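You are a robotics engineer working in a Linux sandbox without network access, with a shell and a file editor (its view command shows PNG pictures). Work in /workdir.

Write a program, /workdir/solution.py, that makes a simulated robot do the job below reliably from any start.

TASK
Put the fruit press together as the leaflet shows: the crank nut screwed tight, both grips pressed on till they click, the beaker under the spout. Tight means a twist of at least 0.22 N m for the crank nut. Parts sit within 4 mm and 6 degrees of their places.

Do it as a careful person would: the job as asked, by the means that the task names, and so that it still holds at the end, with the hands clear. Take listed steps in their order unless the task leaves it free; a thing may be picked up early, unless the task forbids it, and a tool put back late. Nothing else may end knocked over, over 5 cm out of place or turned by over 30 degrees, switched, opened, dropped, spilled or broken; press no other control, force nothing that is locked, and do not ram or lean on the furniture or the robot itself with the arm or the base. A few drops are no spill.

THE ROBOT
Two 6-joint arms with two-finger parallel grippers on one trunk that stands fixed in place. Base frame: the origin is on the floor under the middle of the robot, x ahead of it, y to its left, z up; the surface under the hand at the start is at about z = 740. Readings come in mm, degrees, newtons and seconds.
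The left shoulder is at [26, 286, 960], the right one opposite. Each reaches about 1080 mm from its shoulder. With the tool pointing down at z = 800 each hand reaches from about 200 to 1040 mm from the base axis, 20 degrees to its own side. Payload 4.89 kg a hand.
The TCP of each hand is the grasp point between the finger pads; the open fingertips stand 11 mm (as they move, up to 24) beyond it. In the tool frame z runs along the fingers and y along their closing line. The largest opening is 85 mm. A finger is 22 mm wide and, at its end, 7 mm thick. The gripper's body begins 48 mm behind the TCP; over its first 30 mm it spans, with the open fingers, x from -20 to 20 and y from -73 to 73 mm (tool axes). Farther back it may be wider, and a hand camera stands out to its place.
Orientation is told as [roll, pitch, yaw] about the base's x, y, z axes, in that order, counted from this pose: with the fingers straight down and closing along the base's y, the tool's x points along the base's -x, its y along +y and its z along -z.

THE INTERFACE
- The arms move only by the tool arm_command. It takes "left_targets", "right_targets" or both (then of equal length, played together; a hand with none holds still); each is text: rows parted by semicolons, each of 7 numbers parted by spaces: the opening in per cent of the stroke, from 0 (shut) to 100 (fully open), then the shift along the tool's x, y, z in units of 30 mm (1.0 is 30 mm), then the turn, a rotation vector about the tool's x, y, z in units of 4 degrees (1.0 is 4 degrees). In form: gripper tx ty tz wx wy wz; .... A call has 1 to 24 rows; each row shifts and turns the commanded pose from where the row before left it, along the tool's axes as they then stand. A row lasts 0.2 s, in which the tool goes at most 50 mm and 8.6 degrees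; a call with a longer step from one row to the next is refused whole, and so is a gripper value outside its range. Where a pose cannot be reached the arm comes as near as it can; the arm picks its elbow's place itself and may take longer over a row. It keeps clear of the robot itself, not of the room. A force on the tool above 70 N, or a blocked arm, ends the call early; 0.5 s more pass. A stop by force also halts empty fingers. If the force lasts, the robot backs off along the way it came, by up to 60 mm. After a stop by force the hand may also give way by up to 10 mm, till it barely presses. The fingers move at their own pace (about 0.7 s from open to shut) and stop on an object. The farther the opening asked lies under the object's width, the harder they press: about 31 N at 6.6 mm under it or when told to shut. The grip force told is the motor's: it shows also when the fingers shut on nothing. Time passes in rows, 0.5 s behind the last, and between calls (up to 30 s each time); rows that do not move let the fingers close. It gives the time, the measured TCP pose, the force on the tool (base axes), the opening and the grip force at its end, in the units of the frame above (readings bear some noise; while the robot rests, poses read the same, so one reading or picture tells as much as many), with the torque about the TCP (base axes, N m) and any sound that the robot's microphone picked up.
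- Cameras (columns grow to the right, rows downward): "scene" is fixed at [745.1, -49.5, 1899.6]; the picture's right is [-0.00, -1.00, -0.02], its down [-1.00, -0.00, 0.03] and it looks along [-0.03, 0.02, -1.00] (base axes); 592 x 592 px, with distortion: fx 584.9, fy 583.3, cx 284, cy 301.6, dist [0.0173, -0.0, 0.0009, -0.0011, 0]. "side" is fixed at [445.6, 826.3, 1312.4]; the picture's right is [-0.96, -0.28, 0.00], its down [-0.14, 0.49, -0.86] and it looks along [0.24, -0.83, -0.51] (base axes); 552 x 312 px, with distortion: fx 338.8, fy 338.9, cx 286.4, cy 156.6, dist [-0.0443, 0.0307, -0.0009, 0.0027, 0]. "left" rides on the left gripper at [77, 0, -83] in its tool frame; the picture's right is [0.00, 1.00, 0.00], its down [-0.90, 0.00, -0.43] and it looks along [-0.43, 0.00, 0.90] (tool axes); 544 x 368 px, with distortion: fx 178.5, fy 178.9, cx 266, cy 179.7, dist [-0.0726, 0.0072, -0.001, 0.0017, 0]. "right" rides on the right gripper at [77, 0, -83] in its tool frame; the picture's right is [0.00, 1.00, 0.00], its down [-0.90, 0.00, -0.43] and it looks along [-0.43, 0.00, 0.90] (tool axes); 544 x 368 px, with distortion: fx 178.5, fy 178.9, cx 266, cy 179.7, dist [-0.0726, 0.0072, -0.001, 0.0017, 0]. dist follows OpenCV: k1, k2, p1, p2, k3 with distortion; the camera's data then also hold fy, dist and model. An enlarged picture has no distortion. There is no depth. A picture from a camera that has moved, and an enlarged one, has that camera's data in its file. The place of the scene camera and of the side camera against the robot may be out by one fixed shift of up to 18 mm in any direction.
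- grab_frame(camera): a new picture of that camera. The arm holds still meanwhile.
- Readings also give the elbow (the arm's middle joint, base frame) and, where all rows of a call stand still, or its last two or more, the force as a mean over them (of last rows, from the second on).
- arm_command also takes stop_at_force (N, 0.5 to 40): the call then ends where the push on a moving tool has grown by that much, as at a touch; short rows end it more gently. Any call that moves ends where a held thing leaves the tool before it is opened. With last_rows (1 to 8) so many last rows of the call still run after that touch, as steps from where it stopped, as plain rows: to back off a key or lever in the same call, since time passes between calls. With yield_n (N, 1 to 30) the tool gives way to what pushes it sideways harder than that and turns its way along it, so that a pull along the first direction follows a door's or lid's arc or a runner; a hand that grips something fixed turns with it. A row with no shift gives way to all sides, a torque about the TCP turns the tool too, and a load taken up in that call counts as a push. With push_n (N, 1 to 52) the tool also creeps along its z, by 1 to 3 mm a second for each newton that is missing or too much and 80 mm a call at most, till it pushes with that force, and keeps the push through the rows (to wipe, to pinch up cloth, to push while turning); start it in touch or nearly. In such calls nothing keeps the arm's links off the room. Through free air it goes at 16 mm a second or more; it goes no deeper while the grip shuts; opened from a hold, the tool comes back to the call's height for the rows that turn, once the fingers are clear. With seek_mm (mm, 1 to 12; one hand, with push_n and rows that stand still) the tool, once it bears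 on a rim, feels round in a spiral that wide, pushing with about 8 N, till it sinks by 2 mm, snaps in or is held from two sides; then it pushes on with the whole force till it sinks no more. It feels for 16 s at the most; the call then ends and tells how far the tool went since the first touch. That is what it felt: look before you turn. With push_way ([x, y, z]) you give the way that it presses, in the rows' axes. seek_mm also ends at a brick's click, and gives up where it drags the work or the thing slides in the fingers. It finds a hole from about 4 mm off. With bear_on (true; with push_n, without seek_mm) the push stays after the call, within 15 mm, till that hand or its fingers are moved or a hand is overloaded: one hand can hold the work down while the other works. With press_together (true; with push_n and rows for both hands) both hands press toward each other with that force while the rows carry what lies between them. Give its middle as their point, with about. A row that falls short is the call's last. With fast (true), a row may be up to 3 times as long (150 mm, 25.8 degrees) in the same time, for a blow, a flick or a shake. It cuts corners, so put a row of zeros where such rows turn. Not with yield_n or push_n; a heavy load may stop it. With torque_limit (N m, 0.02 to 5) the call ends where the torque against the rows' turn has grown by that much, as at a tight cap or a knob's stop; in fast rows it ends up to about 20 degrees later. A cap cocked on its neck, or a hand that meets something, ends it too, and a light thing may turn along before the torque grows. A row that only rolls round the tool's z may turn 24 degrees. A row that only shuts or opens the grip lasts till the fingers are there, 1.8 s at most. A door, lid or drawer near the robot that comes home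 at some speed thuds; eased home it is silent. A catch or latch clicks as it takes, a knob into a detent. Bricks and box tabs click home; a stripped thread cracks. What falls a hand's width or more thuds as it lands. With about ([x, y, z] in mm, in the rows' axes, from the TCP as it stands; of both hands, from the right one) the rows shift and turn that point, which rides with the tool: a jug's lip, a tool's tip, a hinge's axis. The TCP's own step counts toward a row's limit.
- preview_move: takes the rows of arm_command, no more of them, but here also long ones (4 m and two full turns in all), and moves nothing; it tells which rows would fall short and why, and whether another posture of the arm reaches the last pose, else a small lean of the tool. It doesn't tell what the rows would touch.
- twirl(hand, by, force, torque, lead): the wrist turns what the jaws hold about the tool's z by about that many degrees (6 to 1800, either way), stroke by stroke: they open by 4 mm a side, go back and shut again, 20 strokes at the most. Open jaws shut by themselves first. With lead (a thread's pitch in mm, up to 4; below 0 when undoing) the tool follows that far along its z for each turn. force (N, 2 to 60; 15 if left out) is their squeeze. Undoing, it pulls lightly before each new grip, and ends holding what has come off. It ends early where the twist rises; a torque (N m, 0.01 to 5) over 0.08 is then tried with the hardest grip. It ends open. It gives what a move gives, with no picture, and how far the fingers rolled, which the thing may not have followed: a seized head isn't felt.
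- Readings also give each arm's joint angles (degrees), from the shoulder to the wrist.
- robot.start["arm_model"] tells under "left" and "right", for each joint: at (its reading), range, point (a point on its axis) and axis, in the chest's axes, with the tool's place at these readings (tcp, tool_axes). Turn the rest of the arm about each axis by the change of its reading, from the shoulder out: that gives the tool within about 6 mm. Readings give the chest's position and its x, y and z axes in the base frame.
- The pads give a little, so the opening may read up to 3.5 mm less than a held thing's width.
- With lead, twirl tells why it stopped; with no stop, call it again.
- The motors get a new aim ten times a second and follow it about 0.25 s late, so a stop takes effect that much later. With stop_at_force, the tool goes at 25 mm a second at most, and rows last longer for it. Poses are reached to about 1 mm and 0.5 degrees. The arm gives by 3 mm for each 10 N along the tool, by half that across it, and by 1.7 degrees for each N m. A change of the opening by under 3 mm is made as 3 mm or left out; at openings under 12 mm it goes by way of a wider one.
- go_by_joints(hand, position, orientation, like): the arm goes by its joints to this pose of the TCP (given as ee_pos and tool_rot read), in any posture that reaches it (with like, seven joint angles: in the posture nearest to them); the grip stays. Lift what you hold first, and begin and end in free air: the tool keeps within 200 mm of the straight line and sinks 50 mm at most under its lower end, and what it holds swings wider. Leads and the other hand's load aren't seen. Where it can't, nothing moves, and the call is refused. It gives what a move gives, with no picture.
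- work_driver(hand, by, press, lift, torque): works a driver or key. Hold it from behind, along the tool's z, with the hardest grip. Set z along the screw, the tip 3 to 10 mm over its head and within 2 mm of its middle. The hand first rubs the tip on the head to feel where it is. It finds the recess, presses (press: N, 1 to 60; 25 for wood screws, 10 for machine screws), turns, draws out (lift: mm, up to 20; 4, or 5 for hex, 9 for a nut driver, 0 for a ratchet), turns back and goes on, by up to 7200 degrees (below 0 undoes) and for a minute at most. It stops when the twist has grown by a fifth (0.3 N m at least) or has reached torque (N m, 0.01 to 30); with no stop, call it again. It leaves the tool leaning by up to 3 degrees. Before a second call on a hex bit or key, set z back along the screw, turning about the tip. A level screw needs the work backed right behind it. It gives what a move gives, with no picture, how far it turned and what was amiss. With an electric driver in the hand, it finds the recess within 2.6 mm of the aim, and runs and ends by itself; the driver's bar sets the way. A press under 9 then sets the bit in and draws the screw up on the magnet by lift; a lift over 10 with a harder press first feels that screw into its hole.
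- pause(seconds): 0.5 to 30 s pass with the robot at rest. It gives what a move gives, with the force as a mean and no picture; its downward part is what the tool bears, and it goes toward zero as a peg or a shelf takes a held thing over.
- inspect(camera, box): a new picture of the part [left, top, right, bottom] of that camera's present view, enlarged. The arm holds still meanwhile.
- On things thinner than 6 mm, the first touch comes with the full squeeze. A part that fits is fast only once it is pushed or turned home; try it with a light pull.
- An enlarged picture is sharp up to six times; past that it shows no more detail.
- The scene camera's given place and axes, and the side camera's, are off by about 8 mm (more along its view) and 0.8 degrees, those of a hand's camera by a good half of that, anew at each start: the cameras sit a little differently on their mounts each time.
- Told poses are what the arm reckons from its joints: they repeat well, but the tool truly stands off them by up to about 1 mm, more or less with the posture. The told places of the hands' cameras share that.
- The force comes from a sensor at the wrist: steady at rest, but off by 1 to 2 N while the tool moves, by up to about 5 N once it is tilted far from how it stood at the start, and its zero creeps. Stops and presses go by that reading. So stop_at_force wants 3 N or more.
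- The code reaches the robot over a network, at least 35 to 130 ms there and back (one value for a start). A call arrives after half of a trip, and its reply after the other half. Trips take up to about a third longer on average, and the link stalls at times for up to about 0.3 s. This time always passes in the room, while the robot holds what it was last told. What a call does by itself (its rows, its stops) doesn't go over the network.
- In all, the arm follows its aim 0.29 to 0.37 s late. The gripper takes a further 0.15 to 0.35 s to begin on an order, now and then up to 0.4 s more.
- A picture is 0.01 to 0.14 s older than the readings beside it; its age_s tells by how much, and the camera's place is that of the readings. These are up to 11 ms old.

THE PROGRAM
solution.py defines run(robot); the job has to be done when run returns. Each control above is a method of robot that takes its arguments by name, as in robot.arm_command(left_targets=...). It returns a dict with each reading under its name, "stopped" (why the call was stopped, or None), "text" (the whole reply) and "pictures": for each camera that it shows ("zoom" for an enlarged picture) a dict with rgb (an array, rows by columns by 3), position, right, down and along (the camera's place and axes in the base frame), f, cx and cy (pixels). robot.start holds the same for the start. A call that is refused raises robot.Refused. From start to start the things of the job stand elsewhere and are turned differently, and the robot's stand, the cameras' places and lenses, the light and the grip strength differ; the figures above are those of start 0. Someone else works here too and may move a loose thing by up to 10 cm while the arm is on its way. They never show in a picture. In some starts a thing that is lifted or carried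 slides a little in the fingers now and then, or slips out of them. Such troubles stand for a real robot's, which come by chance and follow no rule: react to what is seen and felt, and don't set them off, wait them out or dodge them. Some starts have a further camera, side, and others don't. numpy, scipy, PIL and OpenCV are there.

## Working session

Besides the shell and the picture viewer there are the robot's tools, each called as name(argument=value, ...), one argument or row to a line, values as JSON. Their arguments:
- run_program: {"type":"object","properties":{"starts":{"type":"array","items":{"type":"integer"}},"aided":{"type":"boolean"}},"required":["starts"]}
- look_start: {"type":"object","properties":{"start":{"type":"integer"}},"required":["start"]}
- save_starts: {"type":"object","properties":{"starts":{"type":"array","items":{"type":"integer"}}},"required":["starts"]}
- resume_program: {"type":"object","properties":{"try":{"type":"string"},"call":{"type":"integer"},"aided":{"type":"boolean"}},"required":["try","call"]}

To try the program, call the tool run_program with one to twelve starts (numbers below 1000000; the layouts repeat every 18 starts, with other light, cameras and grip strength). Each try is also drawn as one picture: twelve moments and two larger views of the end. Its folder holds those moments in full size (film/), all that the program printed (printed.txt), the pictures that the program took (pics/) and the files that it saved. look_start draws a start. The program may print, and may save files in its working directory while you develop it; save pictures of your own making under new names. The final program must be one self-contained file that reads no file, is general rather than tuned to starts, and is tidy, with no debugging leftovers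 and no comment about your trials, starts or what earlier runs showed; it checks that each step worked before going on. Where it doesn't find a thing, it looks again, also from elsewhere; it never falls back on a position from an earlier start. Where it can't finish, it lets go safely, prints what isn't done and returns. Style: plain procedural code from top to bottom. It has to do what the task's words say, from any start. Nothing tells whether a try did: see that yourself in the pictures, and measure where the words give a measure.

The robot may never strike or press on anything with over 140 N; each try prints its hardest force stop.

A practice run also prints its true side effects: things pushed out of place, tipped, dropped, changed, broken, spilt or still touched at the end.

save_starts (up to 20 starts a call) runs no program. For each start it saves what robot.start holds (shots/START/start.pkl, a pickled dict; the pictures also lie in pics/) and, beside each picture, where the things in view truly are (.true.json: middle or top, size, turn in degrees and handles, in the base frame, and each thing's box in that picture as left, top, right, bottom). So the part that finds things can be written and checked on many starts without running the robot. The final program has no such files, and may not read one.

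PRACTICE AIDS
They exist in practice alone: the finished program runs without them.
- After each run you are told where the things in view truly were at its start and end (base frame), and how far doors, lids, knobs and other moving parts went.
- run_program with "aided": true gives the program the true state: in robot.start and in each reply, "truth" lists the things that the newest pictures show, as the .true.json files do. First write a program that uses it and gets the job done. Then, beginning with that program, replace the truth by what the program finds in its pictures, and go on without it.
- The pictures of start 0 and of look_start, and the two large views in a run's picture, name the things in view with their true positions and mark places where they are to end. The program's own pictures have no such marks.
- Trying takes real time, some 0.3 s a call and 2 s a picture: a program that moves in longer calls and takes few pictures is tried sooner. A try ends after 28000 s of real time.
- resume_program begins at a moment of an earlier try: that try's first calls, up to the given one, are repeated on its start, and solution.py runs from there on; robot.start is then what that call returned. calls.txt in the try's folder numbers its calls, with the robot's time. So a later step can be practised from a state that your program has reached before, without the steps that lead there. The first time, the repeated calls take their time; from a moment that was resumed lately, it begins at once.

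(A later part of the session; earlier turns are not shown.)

```bash
cd /workdir; ls; ls src dev runs | head -100; wc -l src/*.py dev/*.py
```

```text
dev
pics
runs
shots
solution.py
src
start0
tmp
dev:
base0.py
collect.py
kin.py
m1.py
m2.py
mont.py
off.py
t_cal.py
t_edge.py
t_ik.py

runs:
002_start0
003_start0
004_start0
005_start0
005_start15
005_start2
006_start0
006_start1
006_start10
006_start11
006_start2
006_start3
006_start4
006_start5
006_start6
006_start7
006_start8
006_start9

src:
10_math.py
20_arm.py
30_motion.py
40_camera.py
45_calibrate.py
50_edges.py
55_fit.py
  111 src/10_math.py
  105 src/20_arm.py
  159 src/30_motion.py
  126 src/40_camera.py
   80 src/45_calibrate.py
   60 src/50_edges.py
  168 src/55_fit.py
   65 dev/base0.py
   31 dev/collect.py
   21 dev/kin.py
    7 dev/m1.py
   13 dev/m2.py
   11 dev/mont.py
   63 dev/off.py
    8 dev/t_cal.py
    5 dev/t_edge.py
    6 dev/t_ik.py
 1039 total
```

```bash
cd /workdir; cat src/10_math.py src/20_arm.py src/30_motion.py
```

```text
import itertools
from types import SimpleNamespace as Record

import cv2
import numpy as np
from scipy import ndimage, sparse
from scipy.optimize import least_squares
from scipy.spatial import cKDTree
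from scipy.spatial.transform import Rotation

# Lengths are in mm, angles in degrees, poses are 4 x 4 matrices in the base frame.
HANDS = ("left", "right")
OTHER = {"left": "right", "right": "left"}
X, Y, Z = np.eye(3)
POINTING_DOWN = np.diag([-1.0, 1.0, -1.0, 1.0])

state = Record()


# ---------------------------------------------------------------- geometry

def unit(v):
    return v / np.maximum(np.linalg.norm(v, axis=-1, keepdims=True), 1e-9)


def shift(*v):
    T = np.eye(4)
    T[:3, 3] = v if len(v) == 3 else v[0]
    return T


def turn(axis, angle=1.0):
    T = np.eye(4)
    T[:3, :3] = Rotation.from_rotvec(np.asarray(axis, float) * angle, degrees=True).as_matrix()
    return T


def frame(origin, z, x=X):
    """The pose at origin with its z axis along z and its x axis as near to x as can be."""
    z = unit(np.asarray(z, float))
    y = np.cross(z, x)
    y = unit(y if np.linalg.norm(y) > 1e-3 else np.cross(z, np.roll(x, 1) + [0.1, 0.2, 0.3]))
    T = shift(origin)
    T[:3, :3] = np.stack([np.cross(y, z), y, z], 1)
    return T


def inv(T):
    return np.linalg.inv(T)


def apply(T, points):
    return points @ T[:3, :3].T + T[:3, 3]


def twist(v):
    """A small motion as a pose: three shifts and a rotation vector."""
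    return shift(v[:3]) @ turn(v[3:])


def untwist(T):
    return np.r_[T[:3, 3], Rotation.from_matrix(T[:3, :3]).as_rotvec(degrees=True)]


def apart(A, B):
    """Distance and angle between two poses."""
    v = untwist(inv(A) @ B)
    return np.linalg.norm(v[:3]), np.linalg.norm(v[3:])


def slope(axis):
    """Angle between an axis and straight up."""
    return np.degrees(np.arccos(np.clip(axis[2], -1, 1)))


def heading(v):
    return np.degrees(np.arctan2(v[1], v[0]))


def box(T, half):
    return Record(pose=T, back=inv(T), half=np.asarray(half, float), bore=None, reach=np.linalg.norm(half))


def tube(T, radius, low, high, bore=0.0):
    T = T @ shift(0, 0, (low + high) / 2)
    half = np.array([radius, radius, (high - low) / 2])
    return Record(pose=T, back=inv(T), half=half, bore=bore, reach=np.hypot(radius, half[2]))


def moved(solids, T):
    return [Record(**{**vars(s), "pose": T @ s.pose, "back": s.back @ inv(T)}) for s in solids]


def distance(solids, points):
    """Signed distance from each point to the nearest of the solids."""
    best = np.full(points.shape[:-1], 1e3)
    for s in solids:
        p = apply(s.back, points)
        if s.bore is None:
            d = np.abs(p) - s.half
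        else:
            r = np.hypot(p[..., 0], p[..., 1])
            side = np.maximum(r - s.half[0], s.bore - r) if s.bore else r - s.half[0]
            d = np.stack([side, np.abs(p[..., 2]) - s.half[2]], -1)
        best = np.minimum(best, np.sqrt((np.maximum(d, 0) ** 2).sum(-1)) + np.minimum(d.max(-1), 0))
    return best


def near(solids, point, radius):
    return [s for s in solids if np.linalg.norm(s.pose[:3, 3] - point) < radius + s.reach]


# ---------------------------------------------------------------- the robot's body

MIRROR = {"right": np.diag([1.0, 1, 1, 1]), "left": np.diag([1.0, -1, 1, 1])}
ARM_FOOT = np.array([60.0, -420.0, 960.0])
JOINT_LOW = np.array([-110, -60, 14, -40, 14, -168.0])
JOINT_HIGH = np.array([110, 100, 157, 225, 166, 168.0])
JOINT_COST = np.array([1.5, 1.5, 1.0, 0.8, 0.8, 0.5])
PARKED = np.array([-48.0, -5.0, 100.0, 95.0, 90.0, -48.0])
TRUNK = [box(shift(0, 0, 760), [155, 570, 45]), tube(shift(-60, 0, 0), 45, 800, 1700)]
TABLE_TOP = 740.0


def arm_points(hand, q):
    """Tool pose and the corners of the arm's links at the joint angles q."""
    s, c = np.sin(np.radians(q)), np.cos(np.radians(q))
    ahead, across = np.array([c[0], s[0], 0]), np.array([-s[0], c[0], 0])
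    fore, pitch = np.radians(q[1] + q[2]), np.radians(q[1] + q[2] - q[3])
    shoulder = ARM_FOOT + 138 * across
    elbow = shoulder + 425 * (s[1] * ahead + c[1] * Z)
    inner_elbow = elbow - 131 * across
    wrist = inner_elbow + 392 * (np.sin(fore) * ahead + np.cos(fore) * Z)
    out, down = np.cos(pitch) * ahead - np.sin(pitch) * Z, -np.sin(pitch) * ahead - np.cos(pitch) * Z
    knuckle = wrist + 127 * across
    centre = knuckle + 100 * out
    z = s[4] * down + c[4] * across
    T = frame(centre + 242 * z, z, -c[5] * out - s[5] * np.cross(z, out))
    corners = np.array([shoulder, elbow, inner_elbow, wrist, knuckle, centre])
    return MIRROR[hand] @ T @ MIRROR[hand], apply(MIRROR[hand], corners)


def joints_for(hand, T):
    """Joint angles of the elbow-up posture at a tool pose, or None if it is out of easy reach."""
    T = MIRROR[hand] @ T @ MIRROR[hand]
    x, z = T[:3, 0], T[:3, 2]
    centre = T[:3, 3] - 242 * z - ARM_FOOT
    span = np.hypot(centre[0], centre[1])
    if span < 200:
        return None
    pan = np.arctan2(centre[1], centre[0]) - np.arcsin(134 / span)
    ahead, across = np.array([np.cos(pan), np.sin(pan), 0]), np.array([-np.sin(pan), np.cos(pan), 0])
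    pitch = np.arctan2(-z @ ahead, -z[2])
    out = np.cos(pitch) * ahead - np.sin(pitch) * Z
    r, h = centre @ ahead - 100 * np.cos(pitch), centre[2] + 100 * np.sin(pitch)
    bend = np.arccos(np.clip((r * r + h * h - 425**2 - 392**2) / (2 * 425 * 392), -1, 1))
    lift = np.arctan2(r, h) - np.arctan2(392 * np.sin(bend), 425 + 392 * np.cos(bend))
    roll = np.arctan2(-x @ np.cross(z, out), -x @ out)
    q = np.degrees([pan, lift, bend, lift + bend - pitch, np.arccos(np.clip(z @ across, -1, 1)), roll])
    return q if np.all(q > JOINT_LOW) and np.all(q < JOINT_HIGH) else None


def finger_tip(opening):
    """How far the fingertips stand beyond the TCP."""
    return 24.2 - 13.2 * (max(opening - 6, 0) / 79) ** 2.2


def balls_along(a, b, radius, count):
    return np.c_[np.linspace(a, b, count), np.full(count, float(radius))]


def finger_balls(opening):
    """Both finger ends as small balls (x, y, z, radius) in the tool frame."""
    tip, gap = finger_tip(opening), opening / 2
    rows = [balls_along([-8, gap + 3.6, tip - back], [8, gap + 3.6, tip - back], 3.6, 5) for back in (3.2, 8)]
    rows += [balls_along([-5, gap + 6.3, tip - back], [5, gap + 6.3, tip - back], 6.3, 3) for back in range(12, 37, 6)]
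    one = np.vstack(rows)
    return np.vstack([one, one * [1, -1, 1, 1]])


def hand_balls(opening):
    """The gripper behind its finger ends, and the camera, as balls in the tool frame."""
    tip, gap = finger_tip(opening), opening / 2
    rows = [balls_along([x, gap + 9, tip - 43], [1.3 * x, 14, -66], 8, 5) for x in (-9, 9)]
    rows += [balls_along([x, gap + 23, tip - 50], [x, 60, -62 - 0.3 * opening], 10, 5) for x in (-5, 5)]
    rows += [balls_along([0, 10, -68], [0, 50, -80], 20, 3), balls_along([48, 8, -93], [48, 8, -108], 16, 2)]
    one = np.vstack(rows)
    return np.vstack([one, one * [1, -1, 1, 1], balls_along([0, 0, -108], [0, 0, -250], 43, 6), [66, 0, -88, 12]])


def placed_balls(T, balls):
    return np.c_[apply(T, balls[:, :3]), balls[:, 3]]


def link_balls(hand, q):
    """Upper arm (8 balls), forearm (10) and wrist as balls in the base frame."""
    shoulder, elbow, inner_elbow, wrist, knuckle, centre = arm_points(hand, q)[1]
    return np.vstack([balls_along(shoulder, elbow, 62, 8), balls_along(inner_elbow, wrist, 50, 10),
                      balls_along(wrist, knuckle, 50, 3), balls_along(knuckle, centre, 52, 3)])


def body_balls(hand, q, opening):
    T = arm_points(hand, q)[0]
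    return np.vstack([link_balls(hand, q), placed_balls(T, np.vstack([hand_balls(opening), finger_balls(opening)]))])


def gap_between(a, b):
    return (np.linalg.norm(a[:, None, :3] - b[None, :, :3], axis=2) - a[:, None, 3] - b[None, :, 3]).min()


def gap_to(solids, balls):
    """Smallest gap between the balls and the solids or the table."""
    middle = balls[:, :3].mean(0)
    solids = near(solids, middle, np.linalg.norm(balls[:, :3] - middle, axis=1).max() + 80)
    return (np.minimum(distance(solids, balls[:, :3]), balls[:, 2] - TABLE_TOP) - balls[:, 3]).min()


# ---------------------------------------------------------------- moving

class Setback(Exception):
    """A step did not work out and may be tried afresh."""


def ask(name, **arguments):
    reply = getattr(state.robot, name)(**arguments)
    if "left_ee_pos" in reply:
        state.reading = reply
    return reply


def measured(hand):
    T = shift(state.reading[hand + "_ee_pos"])
    T[:3, :3] = Rotation.from_euler("xyz", state.reading[hand + "_tool_rot"], degrees=True).as_matrix()
    return T @ POINTING_DOWN


def joints(hand):
    return np.delete(state.reading[hand + "_joint angles"], 2)


def width(hand):
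    return state.reading[hand + "_opening"]


def play(hand, poses, **options):
    """Send the tool through the poses, one row each. Returns why it stopped early, or None."""
    for first in range(0, len(poses), 24):
        rows = []
        for T in poses[first:first + 24]:
            step = untwist(inv(state.aim[hand]) @ T)
            rows.append(" ".join(f"{v:.4f}" for v in [state.opening[hand] / 0.85, *step[:3] / 30, *step[3:] / 4]))
            state.aim[hand] = T
        stopped = ask("arm_command", **{hand + "_targets": "; ".join(rows)}, **options)["stopped"]
        miss = untwist(inv(state.aim[hand]) @ measured(hand))
        off = np.linalg.norm(miss[:3]) > 2.5 or np.linalg.norm(miss[3:]) > 1.2
        state.aim[hand] = state.aim[hand] @ twist(miss * (1.0 if stopped or off else 0.25))
        if stopped:
            return stopped
    return None


def line(A, B, step=30.0, angle=7.0):
    """Poses along the straight way from A to B."""
    v = untwist(inv(A) @ B)
    count = int(max(1, np.ceil(np.linalg.norm(v[:3]) / step), np.ceil(np.linalg.norm(v[3:]) / angle)))
    return [A @ twist(v * (i + 1) / count) for i in range(count)]


def glide(hand, T, step=30.0, **options):
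    return play(hand, line(state.aim[hand], T, step), **options)


def set_jaws(hand, opening):
    state.opening[hand] = float(np.clip(opening, 0, 85))
    play(hand, [state.aim[hand]])


def obstacles(*skip):
    return [s for name, solids in state.solids.items() if name not in skip for s in solids]


def room(hand, q, solids, other=None, load=None):
    """Smallest gap round the arm and its load at the joint angles q."""
    T = arm_points(hand, q)[0]
    balls = body_balls(hand, q, state.opening[hand])
    load = state.load[hand] if load is None else load
    if len(load):
        balls = np.vstack([balls, placed_balls(T, load)])
    if other is None:
        other = arm_and_load(OTHER[hand])
    return min(gap_to(solids, balls[8:]), gap_to(TRUNK, balls[4:]) - 15,
               gap_between(balls, other) - 5, gap_between(balls[24:], balls[:15]) - 5)


def arm_and_load(hand):
    q = joints(hand)
    return np.vstack([body_balls(hand, q, width(hand)), placed_balls(arm_points(hand, q)[0], state.load[hand])])


def swing(hand, qa, qb):
    """Joint angles on the direct way from qa to qb, close enough together for one row each."""
    for count in itertools.count(1):
        way = np.linspace(qa, qb, count + 1)
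        poses = [arm_points(hand, q)[0] for q in way]
        steps = np.array([apart(A, B) for A, B in zip(poses, poses[1:])])
        if np.all(steps.max(0) <= (44, 8)):
            return list(way[1:])


def route(hand, goal, margin=18.0):
    """Joint angles of a clear way to the goal, straight or over raised waypoints, or None."""
    solids, other = obstacles(), arm_and_load(OTHER[hand])
    start = joints(hand)
    ends = [(q, arm_points(hand, q)[0], room(hand, q, solids, other)) for q in (start, goal)]

    def leg(qa, qb):
        way = swing(hand, qa, qb)
        for q in np.linspace(qa, qb, 2 * len(way) + 1)[1:]:
            T = arm_points(hand, q)[0]
            allowed = min(gap - 1 + 0.15 * np.linalg.norm(T[:3, 3] - end[:3, 3]) for _, end, gap in ends)
            if room(hand, q, solids, other) < min(margin, allowed):
                return None
        return way

    def raised(q, height):
        T = arm_points(hand, q)[0]
        lifted = joints_for(hand, shift(0, 0, max(0.0, height - T[2, 3])) @ T)
        return q if lifted is None else lifted

    home = np.r_[(start[0] + goal[0]) / 2, PARKED[1:5], (start[5] + goal[5]) / 2]
    options = [[]] + [[raised(start, h), raised(goal, h)] for h in (900, 1000, 1100)]
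    options += [[raised(start, 1080), via, raised(goal, 1080)] for via in (home, PARKED)]
    for stops in options:
        way, stops = [], [start] + stops + [goal]
        for qa, qb in zip(stops, stops[1:]):
            part = leg(qa, qb) if np.abs(qa - qb).max() > 1e-6 else []
            if part is None:
                break
            way += part
        else:
            return way
    return None


def travel(hand, T):
    """Bring the tool to a pose through free air; the other arm makes way if it has to."""
    goal = joints_for(hand, T)
    if goal is None:
        raise Setback("a pose is out of reach")
    other = OTHER[hand]
    blocked = gap_between(body_balls(hand, goal, 85), arm_and_load(other)) < 12
    way = None if blocked else route(hand, goal)
    if way is None and np.abs(joints(other) - PARKED).max() > 3 and not state.pinned:
        state.pinned = True
        try:
            park(other)
        finally:
            state.pinned = False
    way = way or route(hand, goal) or route(hand, goal, margin=5.0)
    if way is None:
        raise Setback("there is no clear way")
    stopped = play(hand, [arm_points(hand, q)[0] for q in way[:-1]] + [T])
    if not stopped and apart(state.aim[hand], T)[0] > 1.5:
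        stopped = glide(hand, T)
    if stopped or apart(measured(hand), T)[0] > 4:
        raise Setback(f"the {hand} arm did not arrive ({stopped})")


def park(hand):
    travel(hand, arm_points(hand, PARKED)[0])


def effort(hand, q):
    return np.abs((q - joints(hand)) * JOINT_COST).max()
```

```bash
cd /workdir; cat src/40_camera.py src/45_calibrate.py src/50_edges.py src/55_fit.py
```

```text
# ---------------------------------------------------------------- cameras

def told_pose(picture):
    T = shift(picture["position"])
    axes = np.stack([picture["right"], picture["down"], picture["along"]], 1)
    T[:3, :3] = Rotation.from_matrix(axes).as_matrix()
    return T


def project(view, points):
    p = apply(view.back, points)
    return view.centre + view.f * p[..., :2] / np.maximum(p[..., 2:], 1.0)


def rays(view, pixels):
    p = (np.asarray(pixels, float) - view.centre) / view.f
    return np.concatenate([p, np.ones_like(p[..., :1])], -1) @ view.pose[:3, :3].T


def at_height(view, pixels, z):
    d = rays(view, pixels)
    return view.eye + d * ((z - view.eye[2]) / d[..., 2])[..., None]


def seat(view):
    """Set a view's pose from its told pose and what is known of the camera's true mounting."""
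    view.pose = view.told @ state.trim[view.camera]
    view.back, view.eye = inv(view.pose), view.pose[:3, 3]
    return view


def snap(camera, point, radius):
    """An enlarged picture round a point, reaching about radius above and below it."""
    lens = state.robot.start["pictures"][camera]
    told = told_pose(lens) if camera not in HANDS else state.aim[camera] @ state.mount[camera]
    p = apply(inv(told @ state.trim[camera]), np.asarray(point, float))
    size = np.array(lens["rgb"].shape[1::-1], float)
    half = size / size[1] * max(radius / p[2], size[1] / 12 / lens["f"])
    corners = p[:2] / p[2] + half * [[-1, -1], [1, -1], [-1, 1], [1, 1]]
    k1, k2 = lens.get("dist", (0, 0))[:2]
    square = (corners**2).sum(1, keepdims=True)
    corners = np.clip([lens["cx"], lens["cy"]] + lens["f"] * corners * (1 + k1 * square + k2 * square**2), 0, size)
    area = corners[[0, 2], 0].max(), corners[:2, 1].max(), corners[[1, 3], 0].min(), corners[2:, 1].min()
    if min(area[2] - area[0], area[3] - area[1]) < 20:
        raise Setback("a place is outside the camera's view")
    picture = ask("inspect", camera=camera, box=[int(round(v)) for v in area])["pictures"]["zoom"]
    view = Record(camera=camera, told=told_pose(picture), f=picture["f"], rgb=np.ascontiguousarray(picture["rgb"]),
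                  centre=np.array([picture["cx"], picture["cy"]]),
                  body=np.vstack([body_balls(hand, joints(hand), width(hand)) for hand in HANDS]))
    if camera in HANDS:
        state.mountings[camera].append(untwist(inv(state.mount[camera]) @ inv(measured(camera)) @ view.told))
    return seat(view)


def viewpoint(hand, point, direction, reach, rolls=range(-150, 181, 30), margin=25.0):
    """The easiest clear tool pose from which the hand's camera looks at a point along a direction."""
    options = []
    for roll, aside in itertools.product(rolls, (13, 3, 23)):
        T = frame(point - unit(direction) * reach, direction, -X) @ turn(Z, roll) @ turn(Y, aside) @ shift(-state.mount[hand][:3, 3])
        q = joints_for(hand, T)
        if q is not None:
            options.append((effort(hand, q) + 0.3 * abs(roll) + 2 * abs(aside - 13), T, q))
    parked = body_balls(OTHER[hand], PARKED, 85)
    for _, T, q in sorted(options, key=lambda option: option[0]):
        if room(hand, q, obstacles(), None if state.pinned else parked) > margin:
            return T
    return None


def downward(lean, azimuth):
    """A direction that leans from straight down toward an azimuth."""
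    return apply(turn(Z, azimuth) @ turn(Y, -lean), -Z)


def look(hand, point, direction, reach, radius, **options):
    """Go and take one enlarged picture. Returns a list of that view, empty if it can't be had."""
    T = viewpoint(hand, np.asarray(point, float), direction, reach, **options)
    if T is None:
        return []
    travel(hand, T)
    return [snap(hand, point, radius)]


def look_around(hand, point, reach, radius, lean=19.0, count=3, start=0.0):
    """Views of a point from several sides, as far as the arm can get there."""
    views = []
    for azimuth in start + np.arange(count) * 360 / count:
        for tilt, swerve, scale in ((1, 0, 1), (1, 30, 0.85), (1, -30, 0.85), (0.5, 0, 0.85), (0.5, 0, 1.3), (0.1, 0, 0.85)):
            found = look(hand, point, downward(lean * tilt, azimuth + swerve), reach * scale, radius)
            views += found
            if found:
                break
    return views


def wake(robot):
    state.robot, state.reading, state.pinned = robot, robot.start, False
    state.aim = {hand: measured(hand) for hand in HANDS}
    state.opening = {hand: 85.0 for hand in HANDS}
    state.load = {hand: np.zeros((0, 4)) for hand in HANDS}
    state.trim = {camera: np.eye(4) for camera in robot.start["pictures"]}
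    state.mount = {hand: inv(measured(hand)) @ told_pose(robot.start["pictures"][hand]) for hand in HANDS}
    state.mountings = {hand: [] for hand in HANDS}
    state.solids = {}


def plan_view(view, low, high, z, pitch):
    """A view's picture laid out on the level z, rows along x and columns along y."""
    grid = np.stack(np.meshgrid(np.arange(low[0], high[0], pitch), np.arange(low[1], high[1], pitch), [z], indexing="ij"), -1)[:, :, 0]
    pixels = project(view, grid).astype(np.float32)
    return cv2.remap(view.rgb, pixels[..., 0], pixels[..., 1], cv2.INTER_LINEAR), grid


def spot_press():
    """Rough middle of the press: the largest round patch of deep red in the overhead picture."""
    view = snap("scene", np.array([600.0, 50.0, 780.0]), 600)
    picture, grid = plan_view(view, (250, -500), (1100, 600), 815, 4.0)
    r, g, b = np.moveaxis(picture.astype(np.float32), 2, 0)
    red = (r > 2.2 * g + 8) & (r > 2.0 * b) & (g < b + 0.13 * r)
    dark = (picture.max(2) < 50) & (picture.max(2) > 0)
    radius = 4.0 * np.hypot(*np.mgrid[-24:25, -24:25])
    inner, ring = (radius < 52) * 1.0, ((radius > 58) & (radius < 76)) * 1.0
    score = cv2.filter2D(red * 1.0, -1, inner / inner.sum()) * cv2.filter2D(dark * 1.0, -1, ring / ring.sum())
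    return grid[np.unravel_index(score.argmax(), score.shape)], score.max()


# ---------------------------------------------------------------- true mounting of the cameras

def meeting_points(eyes, directions, track):
    """For each track, the point nearest to all of its rays."""
    d = unit(directions)
    across = np.eye(3) - d[:, :, None] * d[:, None, :]
    A, b = np.zeros((track.max() + 1, 3, 3)) + 1e-9 * np.eye(3), np.zeros((track.max() + 1, 3, 1))
    np.add.at(A, track, across)
    np.add.at(b, track, across @ eyes[:, :, None])
    return np.linalg.solve(A, b)[:, :, 0]


def feature_tracks(views):
    """Sightings of spots that show in three views or more: view number, pixel and spot number of each."""
    sift, matcher = cv2.SIFT_create(1000, contrastThreshold=0.02, enable_precise_upscale=True), cv2.BFMatcher()
    found = [sift.detectAndCompute(cv2.cvtColor(view.rgb, cv2.COLOR_RGB2GRAY), None) for view in views]
    seen_in = np.concatenate([np.full(len(keys), i) for i, (keys, _) in enumerate(found)])
    pixels = np.array([key.pt for keys, _ in found for key in keys])
    first, links = np.searchsorted(seen_in, range(len(views))), []
    for i, j in itertools.combinations(range(len(views)), 2):
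        if min(len(found[i][0]), len(found[j][0])) < 10:
            continue
        matches = matcher.knnMatch(found[i][1], found[j][1], k=2)
        good = np.array([(first[i] + m.queryIdx, first[j] + m.trainIdx) for m, n in matches if m.distance < 0.7 * n.distance])
        if len(good) < 8:
            continue
        normal = unit(np.cross(rays(views[i], pixels[good[:, 0]]), rays(views[j], pixels[good[:, 1]])))
        miss = normal @ (views[j].eye - views[i].eye)
        links += list(good[(np.abs(miss) < 40) & (np.abs(miss - np.median(miss)) < 6)])
    if not links:
        raise Setback("the cameras see nothing in common")
    graph = sparse.coo_matrix((np.ones(len(links)), np.transpose(links)), shape=(len(pixels),) * 2)
    track = sparse.csgraph.connected_components(graph, directed=False)[1]
    count = np.bincount(track)
    views_count = np.bincount(np.unique(np.c_[track, seen_in], axis=0)[:, 0])
    keep = ((count >= 3) & (count == views_count))[track]
    return seen_in[keep], pixels[keep], np.unique(track[keep], return_inverse=True)[1]


def calibrate(views):
    """Bundle adjustment: find how each camera really sits, such that the rays to the same spots meet."""
    seen_in, pixels, track = feature_tracks(views)
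    cameras = sorted({view.camera for view in views})
    owner = np.array([cameras.index(view.camera) for view in views])
    doubt = [[5, 5, 9] + [0.5] * 3 if camera in HANDS else [15] * 3 + [1] * 3 for camera in cameras]
    doubt = np.ravel(doubt + [[0.2] * 3 + [0.03] * 3 if view.camera in HANDS else [0.01] * 6 for view in views])
    f = np.array([view.f for view in views])[seen_in, None]
    sight = np.c_[(pixels - np.array([view.centre for view in views])[seen_in]) / f, np.ones(len(f))]
    values, trust = np.zeros(len(doubt)), np.ones(len(f))
    for tolerance in (8, 4, 2, 1, 1, 0.7, 0.7, 0.7):
        parts = values.reshape(-1, 6)
        poses = np.array([view.told @ twist(parts[k] + own) for view, k, own in zip(views, owner, parts[len(cameras):])])[seen_in]
        R, eyes = poses[:, :3, :3], poses[:, :3, 3]
        spots = meeting_points(eyes, np.einsum("nij,nj->ni", R, sight), track)
        p = np.einsum("nji,nj->ni", R, spots[track] - eyes)
        depth = np.maximum(p[:, 2:], 50)
        miss = f * (p[:, :2] / depth - sight[:, :2])
        worst = np.zeros(len(spots))
        np.maximum.at(worst, track, np.linalg.norm(miss, axis=1))
        trust = (np.abs(spots[track, 2] - 860) < 190) / (1 + (worst[track] / tolerance / 2) ** 2) / tolerance
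        lens = np.concatenate([np.broadcast_to(np.eye(2), (len(p), 2, 2)), -(p[:, :2] / depth)[:, :, None]], 2) * (f / depth * trust[:, None])[:, :, None]
        by_view = np.concatenate([-lens, np.radians(np.cross(lens, p[:, None]))], 2)
        J = np.zeros((len(p), 2, len(parts), 6))
        J[np.arange(len(p)), :, owner[seen_in]] = J[np.arange(len(p)), :, len(cameras) + seen_in] = by_view
        J, by_spot = J.reshape(len(p), 2, -1), lens @ R.transpose(0, 2, 1)
        spot_block, mixed = np.zeros((len(spots), 3, 3)) + 1e-6 * np.eye(3), np.zeros((len(spots), 3, len(values)))
        np.add.at(spot_block, track, by_spot.transpose(0, 2, 1) @ by_spot)
        np.add.at(mixed, track, by_spot.transpose(0, 2, 1) @ J)
        J = (J - by_spot @ np.linalg.solve(spot_block, mixed)[track]).reshape(-1, len(values))
        normal = J.T @ J + np.diag(doubt**-2.0)
        values -= np.linalg.solve(normal, J.T @ (miss * trust[:, None]).ravel() + values / doubt**2)
    for camera, v in zip(cameras, values.reshape(-1, 6)):
        state.trim[camera] = twist(v)
    for view in views:
        seat(view)
    spread = np.sqrt(np.diag(np.linalg.inv(normal))).reshape(-1, 6)
    state.debug = values.reshape(-1, 6)[len(cameras):], spread[:len(cameras)], np.median(np.abs(miss)), len(spots)
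    return max(spread[cameras.index(hand), :3].max() for hand in HANDS if hand in cameras)


# ---------------------------------------------------------------- edges in pictures

BINS = 12
ANGLE_WEIGHT = 3.5


def robot_mask(view):
    """The part of a picture that the robot itself hides."""
    mask = np.zeros(view.rgb.shape[:2], np.uint8)
    p = apply(view.back, view.body[:, :3])
    circle = np.stack([np.cos(np.arange(12) * np.pi / 6), np.sin(np.arange(12) * np.pi / 6)], 1)
    for ball, local in zip(view.body, p):
        if local[2] > ball[3] + 8 and np.linalg.norm(local) > ball[3] + 28:
            rim = apply(frame(ball[:3], ball[:3] - view.eye), np.c_[circle * (ball[3] + 2), np.zeros(12)])
            cv2.fillConvexPoly(mask, np.clip(project(view, rim), -5000, 5000).astype(np.int32), 1)
    return mask > 0


def study(view):
    """Find the sharp colour edges of a view to a fraction of a pixel, and index them by place and direction."""
    if hasattr(view, "tree"):
        return view
    image = cv2.GaussianBlur(view.rgb.astype(np.float32), (0, 0), 0.9)
    view.colour = cv2.GaussianBlur(image, (0, 0), 1.2)
    image = np.log(image + 30)
    grey = image.mean(2, keepdims=True)
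    image = grey + 1.4 * (image - grey)
    gx, gy = (cv2.Scharr(image, -1, *order) / 32 for order in ((1, 0), (0, 1)))
    xx, xy, yy = (gx * gx).mean(2), (gx * gy).mean(2), (gy * gy).mean(2)
    strength = np.sqrt((xx + yy) / 2 + np.hypot((xx - yy) / 2, xy))
    angle = 0.5 * np.arctan2(cv2.GaussianBlur(2 * xy, (0, 0), 1.2), cv2.GaussianBlur(xx - yy, (0, 0), 1.2))
    nx, ny = np.cos(angle), np.sin(angle)
    rows, columns = np.indices(strength.shape, np.float32)
    beside = {k: cv2.remap(strength, columns + k * nx, rows + k * ny, cv2.INTER_LINEAR, borderMode=cv2.BORDER_REPLICATE) for k in (-3, -1, 1, 3)}
    view.masked = robot_mask(view)
    peak = (strength >= beside[1]) & (strength > beside[-1]) & ~view.masked
    sharp = strength - np.minimum(beside[3], beside[-3]) / 2 - (beside[3] + beside[-3]) / 4
    peak &= sharp > 0.3 * strength
    weak, strong = peak & (sharp > 0.0045), peak & (sharp > 0.011)
    labels, _ = ndimage.label(weak, np.ones((3, 3)))
    kept = (np.bincount(labels[strong], minlength=labels.max() + 1) >= 3) & (np.bincount(labels.ravel()) >= 7)
    edge = weak & kept[labels]
    offset = 0.5 * (beside[1] - beside[-1])[edge] / (2 * strength - beside[1] - beside[-1])[edge]
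    view.normals = np.c_[nx[edge], ny[edge]]
    view.cells = np.nonzero(edge)
    view.edges = np.c_[columns[edge], rows[edge]] + offset[:, None] * view.normals
    view.angles = angle[edge] % np.pi
    view.tree = cKDTree(edge_keys(view.edges, view.angles))
    view.gaps = np.empty((BINS,) + edge.shape, np.uint8)
    for k in range(BINS):
        off_angle = np.abs((angle - k * np.pi / BINS + np.pi / 2) % np.pi - np.pi / 2)
        free = ~(edge & (off_angle < 1.1 * np.pi / BINS))
        view.gaps[k] = np.minimum(8 * cv2.distanceTransform(free.astype(np.uint8), cv2.DIST_L2, 3), 255)
    return view


def edge_keys(pixels, angles):
    return np.c_[pixels, ANGLE_WEIGHT * np.cos(2 * angles), ANGLE_WEIGHT * np.sin(2 * angles)]


# ---------------------------------------------------------------- fitting shapes to edges
# A shape's outline is a table with one row for each short piece of edge:
# point, direction, the normals of its two faces, and 1 if it shows only as a silhouette.

def edge_rows(a, b, face_a, face_b, pitch, smooth=0):
    a, b = np.asarray(a, float), np.asarray(b, float)
    count = max(1, int(round(np.linalg.norm(b - a) / pitch)))
    points = a + (b - a) * ((np.arange(count) + 0.5) / count)[:, None]
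    return np.c_[points, np.tile(np.r_[unit(b - a), face_a, face_b, smooth], (count, 1))]


def prism(corners, low, high, pitch=5.0, sides=True):
    """Outline of an upright prism on an anticlockwise polygon; without sides, of its top alone."""
    corners = np.c_[corners, np.zeros(len(corners))]
    normals = unit(np.cross(np.roll(corners, -1, 0) - corners, Z))
    rows = []
    for a, b, before, normal in zip(corners, np.roll(corners, -1, 0), np.roll(normals, 1, 0), normals):
        rows.append(edge_rows(a + high * Z, b + high * Z, Z, normal, pitch))
        if sides:
            rows += [edge_rows(a + low * Z, b + low * Z, -Z, normal, pitch), edge_rows(a + low * Z, a + high * Z, before, normal, pitch)]
    return np.vstack(rows)


def rectangle(x, y):
    return np.array([[x, y], [-x, y], [-x, -y], [x, -y]], float)


def ring(radius, z, face_a=(0, 1), face_b=(0, 1), pitch=4.0):
    """Outline of a circle whose faces have these normals (outward, upward)."""
    angles = np.linspace(0, 2 * np.pi, int(np.clip(2 * np.pi * radius / pitch, 10, 72)), endpoint=False)
    out = np.c_[np.cos(angles), np.sin(angles), 0 * angles]
    return np.c_[out * radius + z * Z, np.cross(Z, out), out * face_a[0] + face_a[1] * Z, out * face_b[0] + face_b[1] * Z, 0 * angles]


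def lathe(profile, pitch=4.0, facets=36):
    """Outline of a turned shape, from its profile of (radius, height) corners, bottom to top."""
    profile = np.array(profile, float)
    along = np.diff(profile, axis=0)
    normals = unit(along[:, ::-1] * [1, -1])
    rows = [ring(r, z, before, after, pitch) for (r, z), before, after in zip(profile[1:], normals, normals[1:]) if before @ after < 0.9]
    for (r0, z0), (r1, z1), (outward, upward) in zip(profile, profile[1:], normals):
        if z1 - z0 > 3:
            faces = [apply(turn(Z, sign * 180 / facets), np.array([outward, 0, upward])) for sign in (-1, 1)]
            flank = edge_rows([r0, 0, z0], [r1, 0, z1], *faces, pitch, 1)
            rows += [placed_outline(turn(Z, k * 360 / facets), flank) for k in range(facets)]
    return np.vstack(rows)


def placed_outline(T, outline):
    turned = outline[:, :12].reshape(-1, 4, 3) @ T[:3, :3].T
    turned[:, 0] += T[:3, 3]
    return np.c_[turned.reshape(-1, 12), outline[:, 12]]


def facing(outline, eye):
    sight = unit(eye - outline[:, :3])
    a, b = (outline[:, 6:9] * sight).sum(1) > 0, (outline[:, 9:12] * sight).sum(1) > 0
    return np.where(outline[:, 12] > 0, a ^ b, a | b) & (np.abs((outline[:, 3:6] * sight).sum(1)) < 0.97)


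def hidden(points, eye, solids):
    """Which points lie behind one of the solids, seen from the eye."""
    sight = unit(eye - points)
    blocked = np.zeros(len(points), bool)
    for s in solids:
        offset = s.pose[:3, 3] - points
        nearest = (offset * sight).sum(1)
        spare = s.reach**2 - (offset**2).sum(1) + nearest**2
        which = np.flatnonzero((spare > 0) & (nearest > -s.reach) & ~blocked)
        if len(which):
            p, d = apply(s.back, points[which]), sight[which] @ s.pose[:3, :3] + 1e-9
            ends = np.stack([(-s.half + 0.6 - p) / d, (s.half - 0.6 - p) / d])
            enter, leave = np.maximum(ends.min(0).max(1), 1.0), ends.max(0).min(1)
            through = leave > enter
            if s.bore is not None and through.any():
                stops = p[:, None, :2] + d[:, None, :2] * np.linspace(enter, leave, 9, axis=1)[:, :, None]
                radii = np.linalg.norm(stops, axis=2)
                through &= (radii.min(1) < s.half[0] - 0.6) & (radii.max(1) > s.bore + 0.6)
            blocked[which] = through
    return blocked


def cells(view, pixels):
    """Row and column of the pixels, and which of them show the scene."""
    height, breadth = view.masked.shape
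    column, row = np.rint(np.clip(pixels[..., 0], 0, breadth - 1)).astype(int), np.rint(np.clip(pixels[..., 1], 0, height - 1)).astype(int)
    return row, column, (row > 2) & (row < height - 3) & (column > 2) & (column < breadth - 3) & ~view.masked[row, column]


def drawn(view, points, directions):
    """Where pieces of edge appear in a view, and the angles of their normals there."""
    pixels = project(view, points)
    ahead = project(view, points + directions) - pixels
    return pixels, np.arctan2(ahead[..., 0], -ahead[..., 1]) % np.pi


def pixel_size(view, point):
    return np.linalg.norm(point - view.eye) / view.f


def showing(views, point, spare=0.0):
    """The views in which a point appears."""
    fits = [v for v in views if np.all(np.abs(project(v, point) - np.array(v.rgb.shape[1::-1]) / 2)
                                       < np.array(v.rgb.shape[1::-1]) / 2 + spare / pixel_size(v, point))]
    return [study(v) for v in fits]


def visible(shape, T, views, solids):
    """For each view, the rows of the shape's outline that it should show."""
    outline, own = placed_outline(T, shape.outline), moved(shape.solids, T)
    solids, result = near(solids, T[:3, 3], 260), []
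    for view in views:
        rows = np.flatnonzero(facing(outline, view.eye))
        rows = rows[cells(view, project(view, outline[rows, :3]))[2]]
        result.append(rows[~hidden(outline[rows, :3], view.eye, own + solids)])
    return result


def misfits(view, outline, reach):
    """For pieces of edge: normals in the picture, and pixel offsets to the nearest like edge (inf if none)."""
    pixels, angles = drawn(view, outline[:, :3], outline[:, 3:6])
    _, index = view.tree.query(edge_keys(pixels, angles), distance_upper_bound=reach + 2.2)
    normals, index = np.c_[np.cos(angles), np.sin(angles)], np.minimum(index, len(view.edges) - 1)
    offset = view.edges[index] - pixels
    alike = (np.abs((view.normals[index] * normals).sum(1)) > 0.93) & (np.linalg.norm(offset, axis=1) < reach + 1.5)
    return normals, np.where(alike, (offset * normals).sum(1), np.inf)


def refine(shape, T, views, solids=(), reaches=(4, 3, 2, 1.5, 1, 1, 0.7), stiffness=(0.02,) * 6):
    """Shift and turn a shape until its outline lies on the edges of all views. Stiffness holds its own axes back."""
    views = showing(views, T[:3, 3], shape.reach)
    for step, reach in enumerate(reaches):
        if step % 3 == 0:
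            seen = visible(shape, T, views, solids)
        normal, pull = np.diag(np.array(stiffness, float)), np.zeros(6)
        for view, rows in zip(views, seen):
            if len(rows) == 0:
                continue
            outline, size = placed_outline(T, shape.outline[rows]), pixel_size(view, T[:3, 3])
            normals, offset = misfits(view, outline, max(1.5 * reach / size, 1.5))
            found = np.isfinite(offset)
            p, normals, offset = apply(view.back, outline[found, :3]), normals[found], offset[found]
            gradient = np.c_[normals, -(normals * p[:, :2]).sum(1) / p[:, 2]] * view.f / p[:, 2:] @ view.back[:3, :3] @ T[:3, :3]
            J = np.c_[gradient, np.radians(np.cross(shape.outline[rows[found], :3], gradient))]
            weight = 1 / (1 + (offset / max(0.6 * reach / size, 0.6)) ** 2) ** 2
            normal += J.T @ (J * weight[:, None])
            pull += J.T @ (offset * weight)
        T = T @ twist(np.linalg.solve(normal, pull))
    return T


def support(shape, T, views, solids=()):
    """The share of the shape's visible outline that lies on edges, and the share of it that is visible."""
    views = showing(views, T[:3, 3], shape.reach)
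    hits, count, possible = 0.0, 0, []
    for view, rows, free in zip(views, visible(shape, T, views, solids), visible(shape, T, views, ())):
        if len(rows):
            offset = misfits(view, placed_outline(T, shape.outline[rows]), 2.5)[1]
            hits += np.exp(-0.5 * (offset / max(0.9, 0.6 / pixel_size(view, T[:3, 3]))) ** 2).sum()
        count += len(rows)
        possible.append(len(free))
    return hits / (count + 8), count / max(1, sum(possible))


def shape_of(outline, solids):
    return Record(outline=outline, solids=solids, reach=np.linalg.norm(outline[:, :3], axis=1).max())
```

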